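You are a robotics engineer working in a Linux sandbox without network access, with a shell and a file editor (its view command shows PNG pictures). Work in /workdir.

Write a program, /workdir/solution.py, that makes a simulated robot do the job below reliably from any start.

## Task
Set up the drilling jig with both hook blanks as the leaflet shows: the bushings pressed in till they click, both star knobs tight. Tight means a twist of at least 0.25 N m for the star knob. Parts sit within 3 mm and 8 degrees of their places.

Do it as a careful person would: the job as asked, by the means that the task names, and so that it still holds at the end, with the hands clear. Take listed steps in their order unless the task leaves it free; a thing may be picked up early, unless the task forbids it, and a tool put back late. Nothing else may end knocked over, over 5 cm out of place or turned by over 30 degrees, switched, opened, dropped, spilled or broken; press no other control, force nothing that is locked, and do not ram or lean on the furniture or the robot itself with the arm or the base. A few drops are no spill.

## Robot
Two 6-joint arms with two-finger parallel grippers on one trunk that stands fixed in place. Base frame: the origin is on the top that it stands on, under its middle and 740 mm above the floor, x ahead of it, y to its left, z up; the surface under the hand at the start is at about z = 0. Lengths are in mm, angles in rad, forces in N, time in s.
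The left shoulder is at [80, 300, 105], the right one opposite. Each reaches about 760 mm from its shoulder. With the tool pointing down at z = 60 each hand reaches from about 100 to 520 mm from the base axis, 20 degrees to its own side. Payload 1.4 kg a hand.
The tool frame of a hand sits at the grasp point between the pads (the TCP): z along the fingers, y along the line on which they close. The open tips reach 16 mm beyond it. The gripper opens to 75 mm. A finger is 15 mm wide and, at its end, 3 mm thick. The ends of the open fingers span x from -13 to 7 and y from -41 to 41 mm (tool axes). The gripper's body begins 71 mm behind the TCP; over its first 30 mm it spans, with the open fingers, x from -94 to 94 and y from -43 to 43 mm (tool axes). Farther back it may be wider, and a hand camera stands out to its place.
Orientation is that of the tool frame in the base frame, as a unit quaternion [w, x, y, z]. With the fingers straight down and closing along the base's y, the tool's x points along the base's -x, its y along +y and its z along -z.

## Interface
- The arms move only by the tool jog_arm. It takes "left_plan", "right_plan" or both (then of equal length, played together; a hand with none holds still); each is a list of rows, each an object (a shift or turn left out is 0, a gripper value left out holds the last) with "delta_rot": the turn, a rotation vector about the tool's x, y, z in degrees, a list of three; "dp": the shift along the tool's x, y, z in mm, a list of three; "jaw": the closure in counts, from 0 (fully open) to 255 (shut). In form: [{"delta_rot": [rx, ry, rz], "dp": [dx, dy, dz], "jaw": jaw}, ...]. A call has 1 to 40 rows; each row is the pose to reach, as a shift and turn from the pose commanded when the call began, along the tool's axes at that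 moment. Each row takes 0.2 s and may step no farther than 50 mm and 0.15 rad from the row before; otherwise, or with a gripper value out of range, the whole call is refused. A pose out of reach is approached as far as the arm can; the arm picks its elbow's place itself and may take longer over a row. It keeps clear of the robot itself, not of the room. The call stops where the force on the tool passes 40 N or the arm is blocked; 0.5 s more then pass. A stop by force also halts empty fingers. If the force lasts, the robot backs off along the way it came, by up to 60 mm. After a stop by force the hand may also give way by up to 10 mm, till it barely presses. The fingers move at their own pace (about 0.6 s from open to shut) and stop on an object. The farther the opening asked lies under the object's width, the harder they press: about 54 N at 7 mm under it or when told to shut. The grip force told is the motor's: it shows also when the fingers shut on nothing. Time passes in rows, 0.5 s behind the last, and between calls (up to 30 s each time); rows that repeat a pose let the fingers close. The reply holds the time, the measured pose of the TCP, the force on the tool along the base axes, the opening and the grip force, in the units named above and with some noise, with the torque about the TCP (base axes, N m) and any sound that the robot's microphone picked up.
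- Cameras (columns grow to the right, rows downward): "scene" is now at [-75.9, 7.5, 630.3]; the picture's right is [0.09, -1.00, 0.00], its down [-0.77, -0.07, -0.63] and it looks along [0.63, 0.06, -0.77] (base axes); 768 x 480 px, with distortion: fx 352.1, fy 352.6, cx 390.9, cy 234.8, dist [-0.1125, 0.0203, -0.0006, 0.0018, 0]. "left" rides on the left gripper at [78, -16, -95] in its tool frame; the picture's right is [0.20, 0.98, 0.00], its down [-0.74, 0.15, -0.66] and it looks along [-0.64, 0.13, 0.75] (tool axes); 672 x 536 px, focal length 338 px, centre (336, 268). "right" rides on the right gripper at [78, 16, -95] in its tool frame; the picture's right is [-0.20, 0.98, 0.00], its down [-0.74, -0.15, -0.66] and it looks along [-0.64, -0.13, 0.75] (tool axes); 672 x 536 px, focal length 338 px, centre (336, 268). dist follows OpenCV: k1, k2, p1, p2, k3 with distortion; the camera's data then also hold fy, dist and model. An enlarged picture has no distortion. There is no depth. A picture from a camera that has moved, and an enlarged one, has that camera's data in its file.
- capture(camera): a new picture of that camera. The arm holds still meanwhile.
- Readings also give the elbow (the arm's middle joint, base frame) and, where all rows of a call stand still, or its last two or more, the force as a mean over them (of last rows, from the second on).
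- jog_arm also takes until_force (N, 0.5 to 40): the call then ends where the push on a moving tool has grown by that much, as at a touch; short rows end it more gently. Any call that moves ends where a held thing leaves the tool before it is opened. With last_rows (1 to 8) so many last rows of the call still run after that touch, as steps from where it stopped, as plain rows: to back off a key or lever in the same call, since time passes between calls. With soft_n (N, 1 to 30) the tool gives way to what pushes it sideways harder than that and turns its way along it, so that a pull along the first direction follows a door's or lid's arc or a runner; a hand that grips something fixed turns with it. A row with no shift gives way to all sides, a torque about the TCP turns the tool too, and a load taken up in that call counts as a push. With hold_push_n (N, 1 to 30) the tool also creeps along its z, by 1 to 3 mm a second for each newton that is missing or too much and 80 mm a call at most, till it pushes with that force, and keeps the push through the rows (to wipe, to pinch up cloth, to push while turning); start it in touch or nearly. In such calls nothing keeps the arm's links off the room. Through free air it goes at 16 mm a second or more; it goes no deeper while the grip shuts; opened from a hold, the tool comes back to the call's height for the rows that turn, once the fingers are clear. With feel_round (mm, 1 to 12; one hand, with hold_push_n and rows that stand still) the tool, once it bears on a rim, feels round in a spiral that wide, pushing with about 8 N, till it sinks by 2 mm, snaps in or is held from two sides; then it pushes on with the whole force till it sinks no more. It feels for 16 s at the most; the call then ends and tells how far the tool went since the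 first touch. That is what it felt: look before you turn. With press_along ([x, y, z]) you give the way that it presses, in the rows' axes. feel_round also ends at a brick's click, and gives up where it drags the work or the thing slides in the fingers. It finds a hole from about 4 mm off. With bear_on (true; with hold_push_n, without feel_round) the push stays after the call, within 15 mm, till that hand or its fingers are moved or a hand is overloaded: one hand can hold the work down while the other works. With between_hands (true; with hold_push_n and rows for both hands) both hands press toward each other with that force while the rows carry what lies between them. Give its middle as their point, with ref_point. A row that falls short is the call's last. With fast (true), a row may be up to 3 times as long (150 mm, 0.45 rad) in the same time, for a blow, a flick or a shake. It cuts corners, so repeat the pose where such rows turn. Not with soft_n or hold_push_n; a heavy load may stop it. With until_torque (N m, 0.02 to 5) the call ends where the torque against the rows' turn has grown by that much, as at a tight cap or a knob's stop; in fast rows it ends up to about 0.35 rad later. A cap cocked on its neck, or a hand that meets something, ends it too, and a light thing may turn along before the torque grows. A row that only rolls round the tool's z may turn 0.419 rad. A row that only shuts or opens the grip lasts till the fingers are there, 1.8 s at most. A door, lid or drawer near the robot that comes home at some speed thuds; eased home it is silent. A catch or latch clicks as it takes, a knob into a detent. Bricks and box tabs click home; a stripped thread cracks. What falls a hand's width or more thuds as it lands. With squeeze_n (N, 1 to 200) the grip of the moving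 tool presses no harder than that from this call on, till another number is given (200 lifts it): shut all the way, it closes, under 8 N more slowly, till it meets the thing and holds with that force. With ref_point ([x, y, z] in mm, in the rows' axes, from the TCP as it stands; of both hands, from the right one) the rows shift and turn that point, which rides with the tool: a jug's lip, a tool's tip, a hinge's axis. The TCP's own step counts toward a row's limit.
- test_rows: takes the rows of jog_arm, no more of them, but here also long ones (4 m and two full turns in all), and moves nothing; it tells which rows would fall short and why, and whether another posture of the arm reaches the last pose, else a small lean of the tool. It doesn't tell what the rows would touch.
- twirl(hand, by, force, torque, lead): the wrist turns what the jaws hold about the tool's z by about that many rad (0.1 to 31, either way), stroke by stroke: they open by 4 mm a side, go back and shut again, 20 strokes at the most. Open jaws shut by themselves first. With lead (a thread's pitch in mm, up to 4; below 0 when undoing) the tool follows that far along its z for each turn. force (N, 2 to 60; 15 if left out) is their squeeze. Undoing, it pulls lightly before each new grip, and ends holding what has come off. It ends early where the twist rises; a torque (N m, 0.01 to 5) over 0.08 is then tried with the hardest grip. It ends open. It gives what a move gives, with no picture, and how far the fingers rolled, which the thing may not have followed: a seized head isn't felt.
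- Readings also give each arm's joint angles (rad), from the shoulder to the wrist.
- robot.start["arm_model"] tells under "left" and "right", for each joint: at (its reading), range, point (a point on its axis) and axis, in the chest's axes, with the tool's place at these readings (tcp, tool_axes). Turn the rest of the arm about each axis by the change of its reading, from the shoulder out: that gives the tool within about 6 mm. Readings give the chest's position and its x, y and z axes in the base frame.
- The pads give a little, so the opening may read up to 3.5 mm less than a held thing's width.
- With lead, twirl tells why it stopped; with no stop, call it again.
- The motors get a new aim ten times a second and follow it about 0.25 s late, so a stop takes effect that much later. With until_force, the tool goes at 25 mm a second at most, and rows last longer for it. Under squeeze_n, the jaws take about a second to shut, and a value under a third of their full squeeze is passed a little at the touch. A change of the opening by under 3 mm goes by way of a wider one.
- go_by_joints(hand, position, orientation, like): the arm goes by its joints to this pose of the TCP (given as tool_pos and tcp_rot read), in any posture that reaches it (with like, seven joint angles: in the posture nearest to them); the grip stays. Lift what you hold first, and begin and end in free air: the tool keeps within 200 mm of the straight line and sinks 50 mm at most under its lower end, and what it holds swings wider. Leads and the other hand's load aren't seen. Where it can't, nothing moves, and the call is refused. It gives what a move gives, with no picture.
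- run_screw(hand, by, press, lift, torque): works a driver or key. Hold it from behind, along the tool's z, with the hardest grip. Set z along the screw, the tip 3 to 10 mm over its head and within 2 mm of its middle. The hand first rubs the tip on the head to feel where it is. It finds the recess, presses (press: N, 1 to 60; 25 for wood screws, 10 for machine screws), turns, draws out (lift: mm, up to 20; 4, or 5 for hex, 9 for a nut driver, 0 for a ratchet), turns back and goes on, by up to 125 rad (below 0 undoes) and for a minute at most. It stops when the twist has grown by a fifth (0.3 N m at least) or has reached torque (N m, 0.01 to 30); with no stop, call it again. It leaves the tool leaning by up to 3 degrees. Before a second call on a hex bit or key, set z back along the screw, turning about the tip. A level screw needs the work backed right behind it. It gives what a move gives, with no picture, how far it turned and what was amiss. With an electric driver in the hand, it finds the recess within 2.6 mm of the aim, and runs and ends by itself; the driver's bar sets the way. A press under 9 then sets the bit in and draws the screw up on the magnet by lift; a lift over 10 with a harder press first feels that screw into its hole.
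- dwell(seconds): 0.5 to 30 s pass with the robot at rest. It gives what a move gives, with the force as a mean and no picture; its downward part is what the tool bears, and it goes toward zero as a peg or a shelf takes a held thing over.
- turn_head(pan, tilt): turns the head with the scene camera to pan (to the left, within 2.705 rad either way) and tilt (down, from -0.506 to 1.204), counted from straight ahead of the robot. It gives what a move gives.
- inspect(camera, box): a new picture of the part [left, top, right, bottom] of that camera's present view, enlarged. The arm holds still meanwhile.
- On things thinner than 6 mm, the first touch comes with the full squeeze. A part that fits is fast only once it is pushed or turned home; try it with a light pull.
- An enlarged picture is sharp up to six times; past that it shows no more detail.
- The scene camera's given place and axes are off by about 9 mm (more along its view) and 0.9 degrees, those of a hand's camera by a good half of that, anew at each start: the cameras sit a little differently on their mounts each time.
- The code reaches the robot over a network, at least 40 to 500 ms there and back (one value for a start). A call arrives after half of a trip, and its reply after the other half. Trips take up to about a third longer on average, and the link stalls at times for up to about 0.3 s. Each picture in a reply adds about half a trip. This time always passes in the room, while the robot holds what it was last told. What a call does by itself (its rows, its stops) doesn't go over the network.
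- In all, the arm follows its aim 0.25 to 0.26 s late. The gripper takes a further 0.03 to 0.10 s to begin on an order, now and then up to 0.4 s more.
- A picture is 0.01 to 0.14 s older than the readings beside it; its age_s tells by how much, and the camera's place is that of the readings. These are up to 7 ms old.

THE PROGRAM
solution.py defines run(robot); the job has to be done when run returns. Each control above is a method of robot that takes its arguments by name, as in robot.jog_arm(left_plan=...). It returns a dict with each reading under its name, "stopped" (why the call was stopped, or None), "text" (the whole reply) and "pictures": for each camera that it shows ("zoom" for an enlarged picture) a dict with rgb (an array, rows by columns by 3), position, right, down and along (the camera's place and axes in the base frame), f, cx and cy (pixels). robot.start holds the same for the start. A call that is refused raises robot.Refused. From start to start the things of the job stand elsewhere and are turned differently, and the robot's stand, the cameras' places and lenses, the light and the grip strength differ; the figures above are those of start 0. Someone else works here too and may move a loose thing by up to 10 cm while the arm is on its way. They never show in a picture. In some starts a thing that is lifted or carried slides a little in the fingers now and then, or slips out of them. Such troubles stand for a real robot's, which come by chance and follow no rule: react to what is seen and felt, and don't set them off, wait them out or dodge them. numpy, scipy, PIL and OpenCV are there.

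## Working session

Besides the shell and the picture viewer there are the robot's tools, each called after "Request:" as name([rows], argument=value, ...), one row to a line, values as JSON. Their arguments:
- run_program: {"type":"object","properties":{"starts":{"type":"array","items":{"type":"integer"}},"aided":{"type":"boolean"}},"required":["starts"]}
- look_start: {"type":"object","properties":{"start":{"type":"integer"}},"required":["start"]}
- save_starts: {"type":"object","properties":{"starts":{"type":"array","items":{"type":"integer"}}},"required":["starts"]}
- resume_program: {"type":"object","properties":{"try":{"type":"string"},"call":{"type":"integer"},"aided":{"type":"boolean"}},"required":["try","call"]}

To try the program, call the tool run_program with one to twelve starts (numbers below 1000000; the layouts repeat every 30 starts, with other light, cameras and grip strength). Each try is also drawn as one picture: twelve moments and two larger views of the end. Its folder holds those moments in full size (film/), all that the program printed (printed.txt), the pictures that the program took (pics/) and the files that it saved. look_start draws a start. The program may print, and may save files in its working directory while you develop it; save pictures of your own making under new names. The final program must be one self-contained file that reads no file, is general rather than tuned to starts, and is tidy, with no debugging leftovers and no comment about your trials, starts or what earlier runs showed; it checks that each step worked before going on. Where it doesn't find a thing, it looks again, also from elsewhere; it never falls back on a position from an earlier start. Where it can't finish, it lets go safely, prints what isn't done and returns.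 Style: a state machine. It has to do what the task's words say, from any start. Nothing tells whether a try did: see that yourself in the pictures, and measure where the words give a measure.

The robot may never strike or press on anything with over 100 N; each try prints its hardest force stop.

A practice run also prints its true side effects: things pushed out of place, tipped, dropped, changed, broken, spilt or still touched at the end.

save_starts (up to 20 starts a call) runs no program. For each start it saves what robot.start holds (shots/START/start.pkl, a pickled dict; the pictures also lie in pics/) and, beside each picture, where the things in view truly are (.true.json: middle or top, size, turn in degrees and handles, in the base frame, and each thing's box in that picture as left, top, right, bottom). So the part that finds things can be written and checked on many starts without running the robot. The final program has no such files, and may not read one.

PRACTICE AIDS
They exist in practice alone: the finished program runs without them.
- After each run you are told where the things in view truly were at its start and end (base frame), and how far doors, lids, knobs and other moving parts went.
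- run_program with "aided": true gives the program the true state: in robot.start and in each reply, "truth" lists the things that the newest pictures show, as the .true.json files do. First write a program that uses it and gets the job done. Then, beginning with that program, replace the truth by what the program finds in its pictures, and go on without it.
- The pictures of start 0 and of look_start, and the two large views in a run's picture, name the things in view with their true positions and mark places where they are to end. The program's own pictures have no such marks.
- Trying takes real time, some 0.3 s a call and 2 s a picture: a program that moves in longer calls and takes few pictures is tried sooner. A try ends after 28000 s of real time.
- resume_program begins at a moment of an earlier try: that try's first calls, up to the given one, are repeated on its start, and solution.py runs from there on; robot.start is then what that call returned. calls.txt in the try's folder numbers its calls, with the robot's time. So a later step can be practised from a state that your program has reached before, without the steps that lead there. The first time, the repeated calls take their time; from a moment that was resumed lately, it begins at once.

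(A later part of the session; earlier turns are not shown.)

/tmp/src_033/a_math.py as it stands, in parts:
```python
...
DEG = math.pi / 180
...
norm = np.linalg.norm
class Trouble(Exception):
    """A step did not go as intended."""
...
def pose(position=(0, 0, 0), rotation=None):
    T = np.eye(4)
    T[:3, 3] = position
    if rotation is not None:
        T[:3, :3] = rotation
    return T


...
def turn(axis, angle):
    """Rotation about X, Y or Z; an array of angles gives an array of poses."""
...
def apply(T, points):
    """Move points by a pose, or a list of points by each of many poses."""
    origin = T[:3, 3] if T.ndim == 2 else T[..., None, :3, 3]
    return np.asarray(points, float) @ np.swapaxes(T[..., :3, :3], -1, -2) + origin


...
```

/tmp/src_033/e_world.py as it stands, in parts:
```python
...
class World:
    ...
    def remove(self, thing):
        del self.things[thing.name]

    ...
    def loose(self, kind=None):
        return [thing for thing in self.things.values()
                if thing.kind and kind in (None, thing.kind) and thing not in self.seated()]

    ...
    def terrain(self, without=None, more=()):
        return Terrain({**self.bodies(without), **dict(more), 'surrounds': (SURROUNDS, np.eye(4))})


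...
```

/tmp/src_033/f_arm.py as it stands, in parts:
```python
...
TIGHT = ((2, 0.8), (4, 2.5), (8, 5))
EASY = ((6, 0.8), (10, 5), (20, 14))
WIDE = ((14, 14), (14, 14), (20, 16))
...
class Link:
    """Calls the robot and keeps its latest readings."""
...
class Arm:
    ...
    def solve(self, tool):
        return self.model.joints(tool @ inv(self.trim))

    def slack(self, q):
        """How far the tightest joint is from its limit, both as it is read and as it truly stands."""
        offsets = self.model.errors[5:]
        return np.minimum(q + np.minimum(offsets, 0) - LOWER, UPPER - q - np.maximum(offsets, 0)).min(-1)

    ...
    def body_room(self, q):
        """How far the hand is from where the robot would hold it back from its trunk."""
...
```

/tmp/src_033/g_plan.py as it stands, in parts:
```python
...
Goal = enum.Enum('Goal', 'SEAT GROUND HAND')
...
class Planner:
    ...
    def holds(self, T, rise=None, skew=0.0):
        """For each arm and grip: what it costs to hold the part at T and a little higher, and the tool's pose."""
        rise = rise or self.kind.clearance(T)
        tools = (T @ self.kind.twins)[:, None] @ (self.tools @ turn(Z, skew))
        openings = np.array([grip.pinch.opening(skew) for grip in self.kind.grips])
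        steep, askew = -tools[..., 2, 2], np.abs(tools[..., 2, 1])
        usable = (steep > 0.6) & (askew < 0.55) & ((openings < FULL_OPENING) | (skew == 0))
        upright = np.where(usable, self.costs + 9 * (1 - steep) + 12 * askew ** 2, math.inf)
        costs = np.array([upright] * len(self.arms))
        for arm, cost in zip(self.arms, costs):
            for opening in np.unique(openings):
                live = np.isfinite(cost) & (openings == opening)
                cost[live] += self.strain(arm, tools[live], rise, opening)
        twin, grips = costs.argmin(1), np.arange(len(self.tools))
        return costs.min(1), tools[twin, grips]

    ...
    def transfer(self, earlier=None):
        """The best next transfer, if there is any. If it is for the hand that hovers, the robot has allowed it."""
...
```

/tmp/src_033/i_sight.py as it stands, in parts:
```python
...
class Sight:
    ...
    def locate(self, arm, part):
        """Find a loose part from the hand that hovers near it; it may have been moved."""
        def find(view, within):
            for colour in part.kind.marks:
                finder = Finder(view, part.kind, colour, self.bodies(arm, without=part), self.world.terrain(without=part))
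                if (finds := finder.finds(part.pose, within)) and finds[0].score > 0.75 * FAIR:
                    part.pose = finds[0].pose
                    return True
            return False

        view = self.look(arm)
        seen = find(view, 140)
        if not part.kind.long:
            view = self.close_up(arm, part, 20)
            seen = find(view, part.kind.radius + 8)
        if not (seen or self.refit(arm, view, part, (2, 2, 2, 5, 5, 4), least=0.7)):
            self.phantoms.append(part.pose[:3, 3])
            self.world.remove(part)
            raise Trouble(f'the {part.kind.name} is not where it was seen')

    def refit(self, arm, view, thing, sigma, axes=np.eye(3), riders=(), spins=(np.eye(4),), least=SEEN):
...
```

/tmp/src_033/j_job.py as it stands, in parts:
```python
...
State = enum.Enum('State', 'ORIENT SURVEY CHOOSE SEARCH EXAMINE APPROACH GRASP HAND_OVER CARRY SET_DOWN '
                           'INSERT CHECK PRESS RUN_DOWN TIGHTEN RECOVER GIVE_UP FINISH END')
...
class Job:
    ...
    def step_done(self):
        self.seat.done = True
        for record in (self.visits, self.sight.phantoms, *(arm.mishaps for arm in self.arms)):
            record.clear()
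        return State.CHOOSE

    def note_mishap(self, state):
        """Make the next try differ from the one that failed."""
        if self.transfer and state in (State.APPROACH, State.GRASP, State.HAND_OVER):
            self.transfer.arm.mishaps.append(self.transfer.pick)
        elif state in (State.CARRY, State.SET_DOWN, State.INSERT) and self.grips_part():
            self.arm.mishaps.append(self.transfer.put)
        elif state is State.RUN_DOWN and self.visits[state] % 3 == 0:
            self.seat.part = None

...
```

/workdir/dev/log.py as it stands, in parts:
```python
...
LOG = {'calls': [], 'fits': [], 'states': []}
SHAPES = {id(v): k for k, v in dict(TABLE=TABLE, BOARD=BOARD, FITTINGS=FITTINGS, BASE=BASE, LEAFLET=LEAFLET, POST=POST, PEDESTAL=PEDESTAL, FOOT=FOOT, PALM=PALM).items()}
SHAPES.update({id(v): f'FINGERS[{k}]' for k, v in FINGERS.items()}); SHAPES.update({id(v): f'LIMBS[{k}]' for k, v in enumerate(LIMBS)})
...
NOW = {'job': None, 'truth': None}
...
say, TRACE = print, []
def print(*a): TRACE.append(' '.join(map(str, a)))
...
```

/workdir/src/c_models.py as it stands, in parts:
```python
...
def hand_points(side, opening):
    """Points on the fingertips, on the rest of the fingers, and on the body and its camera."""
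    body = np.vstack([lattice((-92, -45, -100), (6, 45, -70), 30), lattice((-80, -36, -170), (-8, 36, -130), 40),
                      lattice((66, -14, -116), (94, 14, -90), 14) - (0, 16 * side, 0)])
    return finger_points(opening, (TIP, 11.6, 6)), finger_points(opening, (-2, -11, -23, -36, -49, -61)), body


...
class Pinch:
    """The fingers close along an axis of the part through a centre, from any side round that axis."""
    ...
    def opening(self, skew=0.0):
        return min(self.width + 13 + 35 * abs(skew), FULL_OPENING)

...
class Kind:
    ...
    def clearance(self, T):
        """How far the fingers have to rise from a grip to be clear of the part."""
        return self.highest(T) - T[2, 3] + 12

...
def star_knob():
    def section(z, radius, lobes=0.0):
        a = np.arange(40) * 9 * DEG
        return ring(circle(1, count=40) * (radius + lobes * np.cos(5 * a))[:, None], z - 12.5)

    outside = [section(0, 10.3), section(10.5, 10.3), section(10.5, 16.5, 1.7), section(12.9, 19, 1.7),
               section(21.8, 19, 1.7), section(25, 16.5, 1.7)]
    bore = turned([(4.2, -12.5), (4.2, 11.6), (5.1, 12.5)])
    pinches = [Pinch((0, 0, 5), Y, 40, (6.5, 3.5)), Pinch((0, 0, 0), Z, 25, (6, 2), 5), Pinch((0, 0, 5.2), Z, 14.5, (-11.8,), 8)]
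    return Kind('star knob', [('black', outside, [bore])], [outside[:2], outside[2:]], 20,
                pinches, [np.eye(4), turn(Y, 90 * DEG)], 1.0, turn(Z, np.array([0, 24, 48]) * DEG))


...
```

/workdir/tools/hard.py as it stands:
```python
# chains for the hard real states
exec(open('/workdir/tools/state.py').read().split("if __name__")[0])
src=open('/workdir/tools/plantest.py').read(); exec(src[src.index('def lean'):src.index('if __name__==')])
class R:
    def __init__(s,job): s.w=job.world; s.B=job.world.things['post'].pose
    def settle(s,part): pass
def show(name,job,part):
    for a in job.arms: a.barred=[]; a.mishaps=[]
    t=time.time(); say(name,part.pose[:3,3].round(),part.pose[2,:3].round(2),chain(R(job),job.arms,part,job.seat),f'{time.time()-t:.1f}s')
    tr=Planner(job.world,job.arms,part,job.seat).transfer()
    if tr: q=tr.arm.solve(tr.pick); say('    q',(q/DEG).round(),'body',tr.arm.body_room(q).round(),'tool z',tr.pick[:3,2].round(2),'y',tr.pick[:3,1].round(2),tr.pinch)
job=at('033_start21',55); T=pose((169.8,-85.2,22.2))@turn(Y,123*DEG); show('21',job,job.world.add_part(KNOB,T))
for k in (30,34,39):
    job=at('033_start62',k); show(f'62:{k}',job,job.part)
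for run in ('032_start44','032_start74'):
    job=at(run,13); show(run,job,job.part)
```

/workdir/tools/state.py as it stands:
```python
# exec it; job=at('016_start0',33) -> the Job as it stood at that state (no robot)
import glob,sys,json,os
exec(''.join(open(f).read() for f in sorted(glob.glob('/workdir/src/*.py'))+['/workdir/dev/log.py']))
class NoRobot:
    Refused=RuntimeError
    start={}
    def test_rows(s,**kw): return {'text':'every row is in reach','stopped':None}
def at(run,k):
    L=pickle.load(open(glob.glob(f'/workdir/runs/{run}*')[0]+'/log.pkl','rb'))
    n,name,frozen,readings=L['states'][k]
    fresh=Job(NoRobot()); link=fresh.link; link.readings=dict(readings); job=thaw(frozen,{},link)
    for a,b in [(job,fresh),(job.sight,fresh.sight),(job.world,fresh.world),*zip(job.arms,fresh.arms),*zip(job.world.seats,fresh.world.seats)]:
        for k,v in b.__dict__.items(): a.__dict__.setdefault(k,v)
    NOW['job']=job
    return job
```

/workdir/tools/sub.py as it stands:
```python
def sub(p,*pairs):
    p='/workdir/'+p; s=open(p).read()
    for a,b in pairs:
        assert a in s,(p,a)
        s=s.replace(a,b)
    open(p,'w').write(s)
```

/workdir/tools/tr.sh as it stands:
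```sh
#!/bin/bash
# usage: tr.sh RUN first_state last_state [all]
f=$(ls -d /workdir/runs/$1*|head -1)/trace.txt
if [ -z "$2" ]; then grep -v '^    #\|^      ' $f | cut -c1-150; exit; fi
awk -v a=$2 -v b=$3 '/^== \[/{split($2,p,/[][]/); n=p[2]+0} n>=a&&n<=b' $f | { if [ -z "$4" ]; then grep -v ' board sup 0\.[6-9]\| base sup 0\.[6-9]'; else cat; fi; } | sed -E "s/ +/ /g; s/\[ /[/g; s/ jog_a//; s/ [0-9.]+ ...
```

```bash
cd /workdir; cat > /tmp/e2.py <<'E'
exec(open('/workdir/tools/sub.py').read())
sub('src/g_plan.py',("usable = (steep > 0.6) & (askew < 0.55) & (","usable = (steep > 0.6) & ("))
sub('src/c_models.py',("Pinch((0, 0, 5.2), Z, 14.5, (-11.8,), 8)]","Pinch((0, 0, -10.5), Y, 20.6, (4, 2), 6)]"))
E
python /tmp/e2.py; OMP_NUM_THREADS=1 python tools/hard.py; cat > /tmp/t14c.py <<'E'
exec(open('/workdir/tools/state.py').read().split("if __name__")[0])
say(Counter((g.pinch.width,np.isfinite(g.cost)) for g in KNOB.grips))
for run in ('032_start44','032_start74'):
  job=at(run,13); part=job.part; arm=job.arms[1]; kind=KNOB
  P=Planner(job.world,job.arms,part,job.seat); arm.barred=[]; arm.mishaps=[]
  rise=kind.clearance(part.pose); rows=[]
  for skew in P.SKEWS:
    tools=(part.pose@kind.twins)[:,None]@(P.tools@turn(Z,skew))
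    for g,grip in enumerate(kind.grips):
      if not np.isfinite(grip.cost) or grip.pinch.width!=20.6: continue
      T=tools[:,g]; q=arm.solve(T); sl=arm.slack(q); br=arm.body_room(q); op=grip.pinch.opening(skew)
      for j in np.flatnonzero((sl>.07)&(-T[:,2,2]>0.6)&(br>2)):
        room=min(P.terrain.room(apply(T[j],p),*m) for p,m in zip(hand_points(-1,op),TIGHT))
        if room>-1: rows.append((round(skew/DEG),*(q[j]/DEG).round(0),br[j].round(1),round(room,1)))
  rows=np.unique(np.array(rows),axis=0); say(run,len(rows)); say(rows[np.argsort(-rows[:,7])][:14])
E
OMP_NUM_THREADS=1 python /tmp/t14c.py
```

```text
21 [170. -85.  22.] [-0.84  0.   -0.54] ['l w40 s0 lean 19>45 at [ 100. -275.] t97', 'r w40 s0 lean 45>53 at [ 100. -275.] t0', 'r w40 s0 lean 15>15'] 23.6s
    q [ 37.  46.  60.  54. 101.  33.] body 291.0 tool z [ 0.33  0.   -0.94] y [0. 1. 0.] Pinch(centre=(0, 0, 5), axis=1, width=40, depths=(6.5, 3.5), cost=0.0)
62:30 [ 92. -86.  25.] [ 0.01  0.69 -0.73] ['l w10 s0 lean 49>90 MEET [340.   0. 205.] x[ 0.2 -0.1  1. ] z[-0.3 -1.   0. ] SEAT lean 0'] 0.6s
    q [ 66.  31. 101.   4. 109. -54.] body 160.0 tool z [ 0.59 -0.46 -0.66] y [ 0.66 -0.2   0.73] Pinch(centre=(-45, 9.0, 0), axis=2, width=10, depths=(6, 0), cost=3)
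62:34 [ 91. -85.  27.] [-0.02 -0.69 -0.72] ['r w10 s0 lean 46>90 MEET [340. -50. 205.] x[-0. -0.  1.] z[-0.3  1.   0. ] SEAT lean 7'] 0.6s
    q [ 53.  11. 126.  23. 133. -27.] body 146.0 tool z [ 0.69 -0.23 -0.69] y [-0.66  0.19 -0.72] Pinch(centre=(-45, 9.0, 0), axis=2, width=10, depths=(6, 0), cost=3)
62:39 [ 92. -85.  25.] [ 0.01  0.68 -0.73] ['l w10 s0 lean 49>90 MEET [340. -50. 205.] x[ 0.2 -0.1  1. ] z[-0.5 -0.9  0. ] SEAT lean 0'] 0.6s
    q [ 66.  31. 101.   3. 109. -54.] body 161.0 tool z [ 0.59 -0.46 -0.66] y [ 0.66 -0.2   0.73] Pinch(centre=(-45, 9.0, 0), axis=2, width=10, depths=(6, 0), cost=3)
032_start44 [-138. -265.   21.] [-0.97 -0.19 -0.14] ['r w25 s0 lean 39>9 at [ 100. -275.] t90', 'r w40 s0 lean 53>38 at [ 100. -275.] t0', 'r w40 s0 lean 0>0'] 12.8s
    q [-75.  12. 135.  69.  80.  -1.] body 15.0 tool z [ 0.04  0.62 -0.78] y [0.98 0.11 0.14] Pinch(centre=(0, 0, 0), axis=2, width=25, depths=(6, 2), cost=5)
032_start74 [-138. -265.   21.] [-0.57  0.81 -0.13] ['r w25 s0 lean 39>3 at [ 100. -275.] t90', 'r w40 s0 lean 52>38 at [ 100. -275.] t0', 'r w40 s0 lean 0>0'] 12.5s
    q [-76.  12. 135.  69.  80.  -0.] body 14.0 tool z [ 0.04  0.63 -0.78] y [0.99 0.1  0.13] Pinch(centre=(0, 0, 0), axis=2, width=25, depths=(6, 2), cost=5)
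Counter({(25, np.True_): 192, (40, np.True_): 96, (20.6, np.False_): 54, (20.6, np.True_): 42})
032_start44 40
[[ 30.  -32.   16.  130.   73.   92.  -23.   29.8   1.6]
 [ 30.  -32.   16.  130.   73.   92.  -23.   28.5   0.1]
 [ 30.  -37.   11.  131.   72.   89.  -26.   27.9   1. ]
 [ 30.  -23.   13.  132.   71.  101.   -3.   26.9   0.7]
 [ 30.  -37.   11.  132.   72.   89.  -26.   26.7  -0.6]
 [ 15.  -30.   15.  130.   74.   91.  -36.   26.4  -0.8]
 [ 30.  -23.   13.  132.   71.  101.   -3.   25.7  -0.8]
 [ 30.  -42.    6.  133.   71.   86.  -30.   25.4  -0.2]
 [ 15.  -20.   13.  132.   71.  100.  -16.   24.    6.5]
 [ 30.  -26.    6.  134.   69.   99.   -7.   23.9   5.3]
 [ 30.  -26.    6.  135.   69.   99.   -7.   22.9   3.6]
 [ 15.  -20.   13.  133.   71.  100.  -16.   22.8   4.9]
 [ 15.  -23.    6.  135.   70.   98.  -19.   21.1   6.2]
 [ 15.  -23.    6.  135.   69.   98.  -19.   20.    4.5]]
032_start74 39
[[ 30.  -25.   16.  130.   72.   99.   -9.   28.2   1.6]
 [ 30.  -25.   16.  131.   72.   99.   -9.   26.9   0. ]
 [ 30.  -29.    9.  133.   71.   96.  -12.   25.9   7.2]
 [ 15.  -22.   16.  131.   73.   97.  -22.   25.1   3.6]
 [ 30.  -29.   10.  133.   70.   96.  -12.   24.8   5.5]
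 [ 15.  -22.   16.  132.   72.   97.  -22.   23.9   2.1]
 [ 15.  -26.    9.  133.   71.   95.  -25.   22.9   3.2]
 [ 15.  -26.    9.  134.   70.   95.  -25.   21.8   1.6]
 [ 15.  -16.   10.  134.   70.  104.   -4.   21.1   1.2]
 [  0.  -20.   14.  132.   73.   95.  -35.   21.    1.4]
 [ 15.  -16.   10.  135.   69.  104.   -4.   20.1  -0.4]
 [ 15.  -30.    2.  136.   69.   92.  -28.   19.8   2.8]
 [  0.  -20.   14.  132.   73.   95.  -35.   19.7  -0.1]
 [ 15.  -30.    2.  136.   69.   92.  -28.   18.8   1. ]]
```

```bash
cd /workdir; cat > /tmp/e3.py <<'E'
exec(open('/workdir/tools/sub.py').read())
sub('src/i_sight.py',
("""            self.phantoms.append(part.pose[:3, 3])
            self.world.remove(part)
            raise Trouble(f'the {part.kind.name} is not where it was seen')
""","""            self.forget(part)
            raise Trouble(f'the {part.kind.name} is not where it was seen')

    def forget(self, part):
        \"\"\"Take back a find, and trust the next one at that place less.\"\"\"
        if part in self.world.loose():
            self.phantoms.append(part.pose[:3, 3])
            self.world.remove(part)
"""))
sub('src/j_job.py',
("""        elif state is State.RUN_DOWN and self.visits[state] % 3 == 0:
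""","""        elif state is State.EXAMINE:
            self.sight.forget(self.part)
        elif state is State.RUN_DOWN and self.visits[state] % 3 == 0:
"""))
E
python /tmp/e3.py; sed -i 's/LEAFLET=LEAFLET, /LEAFLET=LEAFLET, LEAFLET_OUTLINE=LEAFLET_OUTLINE, /' dev/log.py; cat dev/knobs.py; cat dev/flip.py; python tools/build.py dev/log.py dev/knobs.py
```

```text
# ---- development only: just set the two knobs onto their studs
_orient = Job.orient
def orient(self):
    for seat in self.world.seats[:6]: seat.done = True
    return _orient(self)
Job.orient = orient
Job.run_down = lambda self: self.step_done()
Job.tighten = lambda self: State.FINISH
# ---- development only: truly turn the plate and the bar over once, by making believe that they lie upside down
FLIPPED, DONE = set(), set()
def flip_model(kind, part):
    for name in ('vertices', 'middles', 'normals', 'points', 'tangents'): getattr(kind.shape, name)[:] *= (1, -1, -1)
    for m in {id(x): x for v in kind.marks.values() for x in v}.values(): m[:] *= (1, -1, -1)
    part.pose = part.pose @ turn(X, math.pi)
_choose, _hand_over, _set_down = Job.choose, Job.hand_over, Job.set_down
def choose(self):
    seat = next((s for s in self.world.seats if not s.done), None)
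    if seat and seat.kind.long and seat.kind not in DONE and seat.kind not in FLIPPED and self.world.loose(seat.kind):
        FLIPPED.add(seat.kind); flip_model(seat.kind, self.world.loose(seat.kind)[0]); print(' MAKE BELIEVE', seat.name)
    return _choose(self)
def hand_over(self):
    state = _hand_over(self)
    if self.part.kind in FLIPPED and self.transfer.goal is Goal.SEAT: self.transfer = self.planner.way_out(self.transfer)
    return state
def set_down(self):
    state = _set_down(self); kind = self.part.kind
    if kind in FLIPPED and self.part.pose[2, 2] > .7:
        FLIPPED.discard(kind); DONE.add(kind); flip_model(kind, self.part); print(' TRULY FLIPPED', self.part.pose[:3, 3]); self.world.remove(self.part); self.visits.clear()
        return State.SURVEY
    return state
Job.choose, Job.hand_over, Job.set_down = choose, hand_over, set_down
2275 lines
```

Request:
run_program(starts=[14,44,74,21,51,81])

```text
start 14: the program ran to its end; ended at 260 s after 124 calls; force stops 0; side effects: none; picture: runs/034_start14/film.png
truly, at the start (base frame, mm): red nest plate middle [258.0, 98.0, 23.0], turned 0.0 degrees; guide bar middle [258.0, -282.0, 24.0], turned 0.0 degrees; hook blank middle [134.0, -41.0, 21.0], turned 92.0 degrees; hook blank middle [229.0, 231.0, 21.0], turned -172.0 degrees; drill bushing middle [279.0, -434.0, 20.0], turned -104.0 degrees; drill bushing middle [369.0, -124.0, 20.0], turned 80.0 degrees; star knob middle [248.0, -385.0, 24.0], turned 179.0 degrees; jig base middle [273.0, -102.0, 41.0], turned -90.0 degrees; jig build board middle [258.0, -102.0, 11.0], turned -90.0 degrees
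truly, at the end (base frame, mm): red nest plate middle [258.0, 98.0, 23.0], turned 0.0 degrees; guide bar middle [258.0, -282.0, 24.0], turned 0.0 degrees; hook blank middle [134.0, -41.0, 21.0], turned 92.0 degrees; hook blank middle [229.0, 231.0, 21.0], turned -171.0 degrees; drill bushing middle [276.0, -427.0, 20.0], turned -106.0 degrees; star knob middle [267.0, -199.0, 78.0], turned 37.0 degrees; drill bushing middle [369.0, -124.0, 20.0], turned 80.0 degrees; star knob middle [268.0, -3.0, 78.0], turned 155.0 degrees
Not done: the left knob is not tight; the right knob is not tight.

start 44: the program ran to its end; ended at 245 s after 130 calls; force stops 0; side effects: none; picture: runs/034_start44/film.png
truly, at the start (base frame, mm): red nest plate middle [258.0, 98.0, 23.0], turned 0.0 degrees; guide bar middle [258.0, -282.0, 24.0], turned 0.0 degrees; hook blank middle [134.0, -41.0, 21.0], turned 92.0 degrees; hook blank middle [229.0, 231.0, 21.0], turned -172.0 degrees; drill bushing middle [279.0, -434.0, 20.0], turned -104.0 degrees; drill bushing middle [369.0, -124.0, 20.0], turned 80.0 degrees; star knob middle [248.0, -385.0, 24.0], turned 179.0 degrees; jig base middle [273.0, -102.0, 41.0], turned -90.0 degrees; jig build board middle [258.0, -102.0, 11.0], turned -90.0 degrees
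truly, at the end (base frame, mm): red nest plate middle [258.0, 98.0, 23.0], turned 0.0 degrees; guide bar middle [258.0, -282.0, 24.0], turned 0.0 degrees; hook blank middle [134.0, -41.0, 21.0], turned 92.0 degrees; hook blank middle [229.0, 231.0, 21.0], turned -171.0 degrees; drill bushing middle [276.0, -430.0, 20.0], turned -105.0 degrees; star knob middle [269.0, -201.0, 78.0], turned 1.0 degrees; drill bushing middle [369.0, -124.0, 20.0], turned 80.0 degrees; star knob middle [268.0, -5.0, 78.0], turned 154.0 degrees
Not done: the left knob is not tight; the right knob is not tight.

start 74: the program ran to its end; ended at 266 s after 127 calls; force stops 0; side effects: none; picture: runs/034_start74/film.png
truly, at the start (base frame, mm): red nest plate middle [258.0, 98.0, 23.0], turned 0.0 degrees; guide bar middle [258.0, -282.0, 24.0], turned 0.0 degrees; hook blank middle [134.0, -41.0, 21.0], turned 92.0 degrees; hook blank middle [229.0, 231.0, 21.0], turned -172.0 degrees; drill bushing middle [279.0, -434.0, 20.0], turned -104.0 degrees; drill bushing middle [369.0, -124.0, 20.0], turned 80.0 degrees; star knob middle [248.0, -385.0, 24.0], turned 179.0 degrees; jig base middle [273.0, -102.0, 41.0], turned -90.0 degrees; jig build board middle [258.0, -102.0, 11.0], turned -90.0 degrees
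truly, at the end (base frame, mm): red nest plate middle [258.0, 98.0, 23.0], turned 0.0 degrees; guide bar middle [258.0, -282.0, 24.0], turned 0.0 degrees; hook blank middle [134.0, -41.0, 21.0], turned 91.0 degrees; hook blank middle [229.0, 231.0, 21.0], turned -172.0 degrees; drill bushing middle [277.0, -430.0, 20.0], turned -106.0 degrees; star knob middle [268.0, -200.0, 78.0], turned 18.0 degrees; drill bushing middle [369.0, -124.0, 20.0], turned 80.0 degrees; star knob middle [268.0, -4.0, 78.0], turned -72.0 degrees
Not done: the left knob is not tight; the right knob is not tight.

start 21: the program ran to its end; ended at 258 s after 118 calls; force stops 0; side effects: none; picture: runs/034_start21/film.png
truly, at the start (base frame, mm): red nest plate middle [308.0, 298.0, 23.0], turned 0.0 degrees; guide bar middle [308.0, -82.0, 24.0], turned 0.0 degrees; hook blank middle [189.0, 150.0, 21.0], turned 93.0 degrees; hook blank middle [434.0, 470.0, 16.0], turned -139.0 degrees; drill bushing middle [155.0, -194.0, 9.0], turned -7.0 degrees; star knob middle [477.0, 13.0, 23.0], turned -96.0 degrees; drill bushing middle [255.0, -211.0, 20.0], turned 90.0 degrees; star knob middle [144.0, 30.0, 13.0], turned 42.0 degrees; jig base middle [323.0, 98.0, 41.0], turned -90.0 degrees; jig build board middle [308.0, 98.0, 11.0], turned -90.0 degrees; drilling jig leaflet middle [578.0, 98.0, 133.0], turned -90.0 degrees
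truly, at the end (base frame, mm): red nest plate middle [308.0, 298.0, 23.0], turned 0.0 degrees; guide bar middle [308.0, -82.0, 24.0], turned 0.0 degrees; hook blank middle [189.0, 150.0, 21.0], turned 93.0 degrees; hook blank middle [434.0, 470.0, 16.0], turned -139.0 degrees; drill bushing middle [155.0, -194.0, 9.0], turned -7.0 degrees; star knob middle [318.0, -1.0, 78.0], turned 36.0 degrees; drill bushing middle [255.0, -211.0, 20.0], turned 90.0 degrees; star knob middle [318.0, 195.0, 78.0], turned -17.0 degrees
Not done: the left knob is not tight; the right knob is not tight.

start 51: the program ran to its end; ended at 219 s after 94 calls; force stops 0; side effects: none; picture: runs/034_start51/film.png
truly, at the start (base frame, mm): red nest plate middle [308.0, 298.0, 23.0], turned 0.0 degrees; guide bar middle [308.0, -82.0, 24.0], turned 0.0 degrees; hook blank middle [189.0, 150.0, 21.0], turned 93.0 degrees; hook blank middle [434.0, 470.0, 16.0], turned -139.0 degrees; drill bushing middle [155.0, -194.0, 9.0], turned -7.0 degrees; star knob middle [477.0, 13.0, 23.0], turned -96.0 degrees; drill bushing middle [255.0, -211.0, 20.0], turned 90.0 degrees; star knob middle [144.0, 30.0, 13.0], turned 42.0 degrees; jig base middle [323.0, 98.0, 41.0], turned -90.0 degrees; jig build board middle [308.0, 98.0, 11.0], turned -90.0 degrees; drilling jig leaflet middle [578.0, 98.0, 133.0], turned -90.0 degrees
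truly, at the end (base frame, mm): red nest plate middle [308.0, 298.0, 23.0], turned 0.0 degrees; guide bar middle [308.0, -82.0, 24.0], turned 0.0 degrees; hook blank middle [189.0, 150.0, 21.0], turned 93.0 degrees; hook blank middle [434.0, 470.0, 16.0], turned -139.0 degrees; drill bushing middle [155.0, -194.0, 9.0], turned -7.0 degrees; star knob middle [318.0, 1.0, 78.0], turned 108.0 degrees; drill bushing middle [255.0, -211.0, 20.0], turned 90.0 degrees; star knob middle [319.0, 197.0, 78.0], turned -17.0 degrees
Not done: the left knob is not tight; the right knob is not tight.

start 81: the program ran to its end; ended at 238 s after 102 calls; force stops 0; side effects: none; picture: runs/034_start81/film.png
truly, at the start (base frame, mm): red nest plate middle [308.0, 298.0, 23.0], turned 0.0 degrees; guide bar middle [308.0, -82.0, 24.0], turned 0.0 degrees; hook blank middle [189.0, 150.0, 21.0], turned 93.0 degrees; hook blank middle [434.0, 470.0, 16.0], turned -139.0 degrees; drill bushing middle [155.0, -194.0, 9.0], turned -7.0 degrees; star knob middle [477.0, 13.0, 23.0], turned -96.0 degrees; drill bushing middle [255.0, -211.0, 20.0], turned 90.0 degrees; star knob middle [144.0, 30.0, 13.0], turned 42.0 degrees; jig base middle [323.0, 98.0, 41.0], turned -90.0 degrees; jig build board middle [308.0, 98.0, 11.0], turned -90.0 degrees; drilling jig leaflet middle [578.0, 98.0, 133.0], turned -90.0 degrees
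truly, at the end (base frame, mm): red nest plate middle [308.0, 298.0, 23.0], turned 0.0 degrees; guide bar middle [308.0, -82.0, 24.0], turned 0.0 degrees; hook blank middle [189.0, 149.0, 21.0], turned 93.0 degrees; hook blank middle [434.0, 470.0, 16.0], turned -139.0 degrees; drill bushing middle [155.0, -194.0, 9.0], turned -7.0 degrees; star knob middle [318.0, 0.0, 78.0], turned 127.0 degrees; drill bushing middle [255.0, -211.0, 20.0], turned 90.0 degrees; star knob middle [319.0, 196.0, 78.0], turned 45.0 degrees
Not done: the left knob is not tight; the right knob is not tight.
```

```bash
cd /workdir
bash tools/tr.sh 034_start14 | grep "^==\|^[a-zA-Z]" | cut -c1-120; bash tools/tr.sh 034_start14 1 1 | grep bushing | cut -c1-200; bash tools/tr.sh 034_start14 3 5 | grep "^ #\|^==" | cut -c1-150
```

```text
== [0] call 0 t0 ORIENT  
== [1] call 16 t42 SURVEY  
== [2] call 19 t42 CHOOSE  
== [3] call 19 t42 APPROACH left knob right lean 0 skew 0 pinch (0, 0, 5) 1 SEAT
== [4] call 22 t66 GRASP left knob right lean 0 skew 0 pinch (0, 0, 5) 1 SEAT
== [5] call 28 t78 CARRY left knob 
== [6] call 30 t84 INSERT left knob 
== [7] call 41 t102 CHECK left knob 
== [8] call 43 t102 CHOOSE left knob 
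== [9] call 43 t102 CHOOSE left knob 
== [10] call 43 t102 SEARCH right knob 
== [11] call 48 t112 CHOOSE right knob 
== [12] call 48 t112 APPROACH right knob right lean -38 skew 0 pinch (0, 0, 0) 2 GROUND
== [13] call 57 t127 APPROACH right knob right lean -21 skew 0 pinch (0, 0, -10.5) 1 GROUND
== [14] call 63 t142 GRASP right knob right lean -21 skew 0 pinch (0, 0, -10.5) 1 GROUND
== [15] call 70 t155 CARRY right knob 
== [16] call 72 t161 SET_DOWN right knob 
== [17] call 78 t167 CHOOSE right knob 
== [18] call 78 t167 APPROACH right knob right lean 51 skew 0 pinch (0, 0, 5) 1 GROUND
== [19] call 81 t178 GRASP right knob right lean 46 skew 0 pinch (0, 0, 5) 1 GROUND
== [20] call 88 t192 CARRY right knob 
== [21] call 90 t197 SET_DOWN right knob 
== [22] call 96 t203 CHOOSE right knob 
== [23] call 96 t203 APPROACH right knob right lean 6 skew 0 pinch (0, 0, 5) 1 SEAT
== [24] call 99 t205 APPROACH right knob right lean -0 skew 0 pinch (0, 0, 5) 1 SEAT
== [25] call 102 t216 GRASP right knob right lean -0 skew 0 pinch (0, 0, 5) 1 SEAT
== [26] call 108 t228 CARRY right knob 
== [27] call 110 t233 INSERT right knob 
== [28] call 121 t254 CHECK right knob 
== [29] call 123 t254 CHOOSE right knob 
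== [30] call 123 t254 CHOOSE right knob 
== [31] call 123 t254 FINISH  
Not done: the left knob is not tight; the right knob is not tight.
left errors [ 6.51  0.46 -1.73] [ 0.   -0.09  0.19 -0.16  0.06  1.99 -0.49 -0.76] mount [  81.92  -15.41 -103.16]
right errors [ 5.36 -4.3  -3.5 ] [-0.28 -0.04 -0.01 -0.16 -0.76  2.24 -1.24  2.38] mount [ 84.06  18.58 -94.63]
 find9 018 drill bushing brass 0.3s | 0.74 [111.6 -22. 20.1] t0 y-0
 find10 019 drill bushing brass 0.4s | 0.93 [111.7 -22.1 19.9] t0 y4
 find11 020 drill bushing brass 0.7s | 0.91 [21.3 -332.1 20.1] t0 y3 | 0.90 [111.4 -22.1 20.1] t0 y4
== [3] call 19 t42 APPROACH left knob right lean 0 skew 0 pinch (0, 0, 5) 1 SEAT
 #20 t66.3 r n21 tool [-5.64 -280.31 101.32] F [-0.4, -0.3, 1.2] Tz 0.02 w 52.9 0.0 
== [4] call 22 t66 GRASP left knob right lean 0 skew 0 pinch (0, 0, 5) 1 SEAT
 #23 t73.4 r n2 tool [-11.39 -281.57 62.51] F [0.3, -0.2, 1.9] Tz 0.02 w 52.9 0.0 
 #25 t75.5 r n3 {until_force: 14} tool [-10.06 -283.08 38.11] F [0.0, 0.4, 1.6] Tz 0.0 w 52.9 0.1 
 #26 t77.1 r n1 tool [-10.46 -283.18 37.61] F [-2.0, 0.5, -0.7] Tz -0.03 w 37.4 53.5 
 #27 t78.5 r n3 tool [-9.94 -283.1 60.21] F [0.9, 0.1, -1.0] Tz 0.0 w 37.4 54.0 
== [5] call 28 t78 CARRY left knob 
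 #29 t82.6 r n14 tool [7.63 96.03 111.19] F [0.5, -0.9, 0.1] Tz -0.02 w 37.4 53.6 
 #30 t83.5 r n1 tool [10.09 97.63 101.61] F [0.3, -0.7, 0.9] Tz -0.02 w 37.4 54.1 
```

View /workdir/runs/034_start14/film.png

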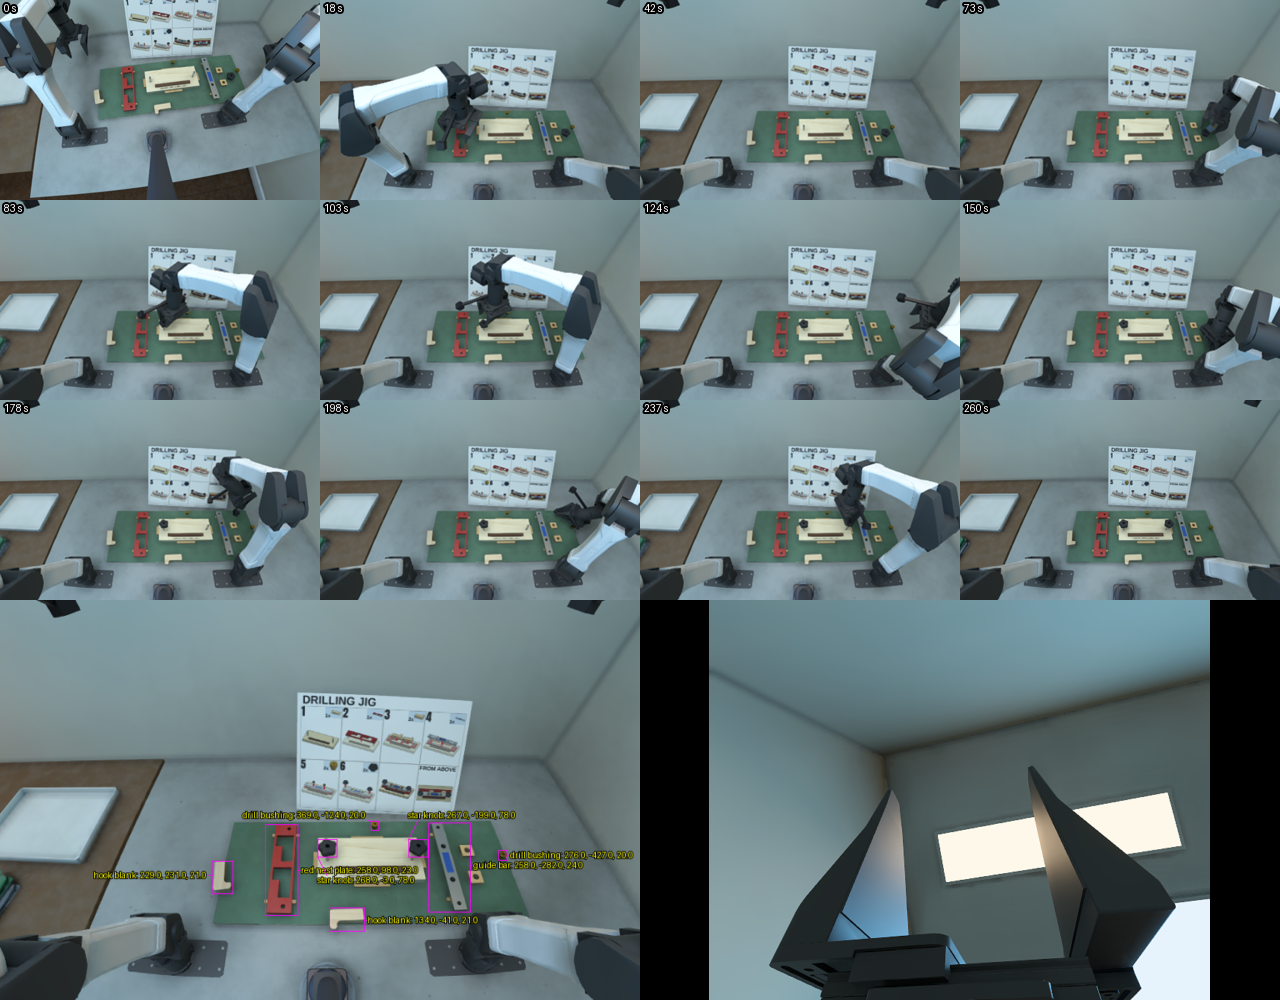

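```bash
cd /workdir; ls runs/034_start14/film/; bash tools/tr.sh 034_start14 19 23 | grep "^ #\|^==" | cut -c1-150; cat > /tmp/b.py <<'E'
exec(open('/workdir/tools/state.py').read().split("if __name__")[0])
job=at('034_start14',22); b=[p for p in job.world.loose(BUSHING) if p.pose[1,3]<-300][0]
job=at('034_start14',21); arm=job.arm; T=job.transfer.put; say(T.round(2)); ter=job.world.terrain(job.part)
q=arm.solve(T); say((q/DEG).round(), arm.room(ter,q[None],53,TIGHT), arm.room(ter,q[None],53,EASY))
for n,p in zip(('tips','fingers','body'),hand_points(-1,53)):
    P=apply(T,p); d=norm(P[:,:2]-b.pose[:2,3],axis=1); k=np.argsort(d)[:3]; say(n,[(round(d[i]),round(P[i,2]),p[i].round()) for i in k])
E
OMP_NUM_THREADS=1 python /tmp/b.py
```

```text
00_0s.png
01_18s.png
02_42s.png
03_73s.png
04_83s.png
05_103s.png
06_124s.png
07_150s.png
08_178s.png
09_198s.png
10_237s.png
11_260s.png
== [19] call 81 t178 GRASP right knob right lean 46 skew 0 pinch (0, 0, 5) 1 GROUND
 #82 t185.4 r n3 tool [96.26 -261.27 68.79] F [3.1, 1.5, -0.8] Tz -0.03 w 52.7 0.1 
 #84 t187.8 r n5 {until_force: 14} tool [102.89 -259.05 38.04] F [-0.8, -0.3, 1.0] Tz 0.0 w 52.7 0.0 
 #85 t188.7 r n1 tool [104.41 -259.82 37.53] F [0.6, 0.3, 0.9] Tz -0.05 w 52.7 0.0 
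 #86 t190.3 r n1 tool [105.32 -259.83 37.32] F [0.3, -0.3, 0.2] Tz 0.02 w 37.4 53.4 
 #87 t191.6 r n3 tool [100.45 -260.91 66.6 ] F [0.1, 0.0, -1.4] Tz -0.02 w 37.4 53.8 
== [20] call 88 t192 CARRY right knob 
 #89 t196.4 r n17 tool [94.21 -278.05 59.16] F [-2.4, 0.5, 0.7] Tz -0.01 w 37.4 53.5 
 #90 t197.3 r n1 tool [96.41 -280.27 51.31] F [-1.2, 0.0, 1.4] Tz 0.02 w 37.4 53.8 
== [21] call 90 t197 SET_DOWN right knob 
 #93 t199.5 r n3 {until_force: 8} tool [95.13 -280.82 39.58] F [0.6, -1.2, 6.2] Tz 0.1 w 37.4 54.4 
 #94 t200.6 r n1 tool [94.95 -280.83 38.47] F [-0.9, 0.2, 1.8] Tz 0.0 w 53.3 0.0 
 #95 t201.9 r n3 tool [95.36 -281.96 62.97] F [1.5, -0.6, -2.2] Tz -0.01 w 53.3 0.1 
 #96 t202.8 r n1 tool [95.7 -280.95 83.29] F [0.7, 0.5, -1.4] Tz 0.02 w 53.3 0.1 
== [22] call 96 t203 CHOOSE right knob 
== [23] call 96 t203 APPROACH right knob right lean 6 skew 0 pinch (0, 0, 5) 1 SEAT
 #97 t205.2 r n7 tool [102.25 -274.8 101.89] F [-1.7, 1.0, -2.2] Tz -0.01 w 53.3 0.0 
[[   0.47    0.81    0.36   96.6 ]
 [   0.64   -0.59    0.49 -279.68]
 [   0.61    0.     -0.79   36.04]
 [   0.      0.      0.      1.  ]]
[-42.  13. 126.  44.  54.  80.] [4.35] [1.85]
tips [(80, 23, array([-14., -31.,   6.])), (80, 23, array([-14., -26.,   6.])), (84, 26, array([ -9., -31.,   6.]))]
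fingers [(2, 47, array([-62., -32., -61.])), (6, 36, array([-64., -30., -49.])), (10, 39, array([-75., -32., -61.]))]
body [(6, 134, array([  -8.,  -36., -130.])), (17, 89, array([ -43.,  -45., -100.])), (17, 89, array([ -43.,  -15., -100.]))]
```

```bash
cd /workdir; python - <<'E'
import cv2,glob,numpy as np
for f in sorted(glob.glob('runs/034_start14/film/*.png'))[1:]:
    im=cv2.imread(f).astype(float); h,w=im.shape[:2]
    x0,x1,y0,y1=int(.77*w),int(.81*w),int(.61*h),int(.67*h)
    c=im[y0:y1,x0:x1]; m=(c[...,2]>1.6*c[...,0]+5)&(c[...,1]>1.3*c[...,0]); v,u=np.nonzero(m)
    print(f[-12:],im.shape,len(u),(u.mean()+x0).round(1) if len(u) else '',(v.mean()+y0).round(1) if len(u) else '')
E
```

```text
m/01_18s.png (400, 640, 3) 41 504.4 253.3
m/02_42s.png (400, 640, 3) 43 504.5 253.4
m/03_73s.png (400, 640, 3) 6 507.5 253.0
m/04_83s.png (400, 640, 3) 0  
/05_103s.png (400, 640, 3) 0  
/06_124s.png (400, 640, 3) 39 504.5 253.3
/07_150s.png (400, 640, 3) 0  
/08_178s.png (400, 640, 3) 42 504.6 253.2
/09_198s.png (400, 640, 3) 24 503.5 254.4
/10_237s.png (400, 640, 3) 44 502.1 254.2
/11_260s.png (400, 640, 3) 48 502.1 254.5
```

```bash
cd /workdir; sed -i 's/^EASY = ((6, 0.8), (10, 5), (20, 14))/EASY = ((6, 0.8), (10, 9), (20, 14))/' src/f_arm.py; grep -n "^EASY" src/f_arm.py; cat > dev/drop.py <<'E'
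# ---- development only: let go of the parts in mid-carry, to practise the recovery
RNG, DROPS = np.random.default_rng(time.time_ns() % 2 ** 32), Counter()
QUOTA = {PLATE: 2, BLANK: 1, BAR: 3, BUSHING: 1, KNOB: 1}
_carry = Job.carry
def carry(self):
    if self.transfer.goal is Goal.SEAT and DROPS[self.seat.name] < QUOTA[self.seat.kind]:
        DROPS[self.seat.name] += 1; NOW['drop'] = True; print(' DROP', self.seat.name, dict((s.name, n) for s, n in self.visits.items())); self.visits.clear()
    return _carry(self)
Job.carry = carry
_call2 = Link.call
def call2(self, control, **kw):
    if NOW.get('drop') and control == 'jog_arm':
        NOW['drop'] = False; key = next(k for k in kw if k.endswith('_plan')); k = RNG.integers(len(kw[key]))
        kw[key][k]['jaw'] = 0; kw[key] = kw[key][:k + 2]; _call2(self, control, **kw)
        raise Trouble('x')
    return _call2(self, control, **kw)
Link.call = call2
Job.run_down = lambda self: self.step_done()
Job.tighten = lambda self: State.FINISH
E
python tools/build.py dev/log.py dev/drop.py
```

```text
20:EASY = ((6, 0.8), (10, 9), (20, 14))
2275 lines
```

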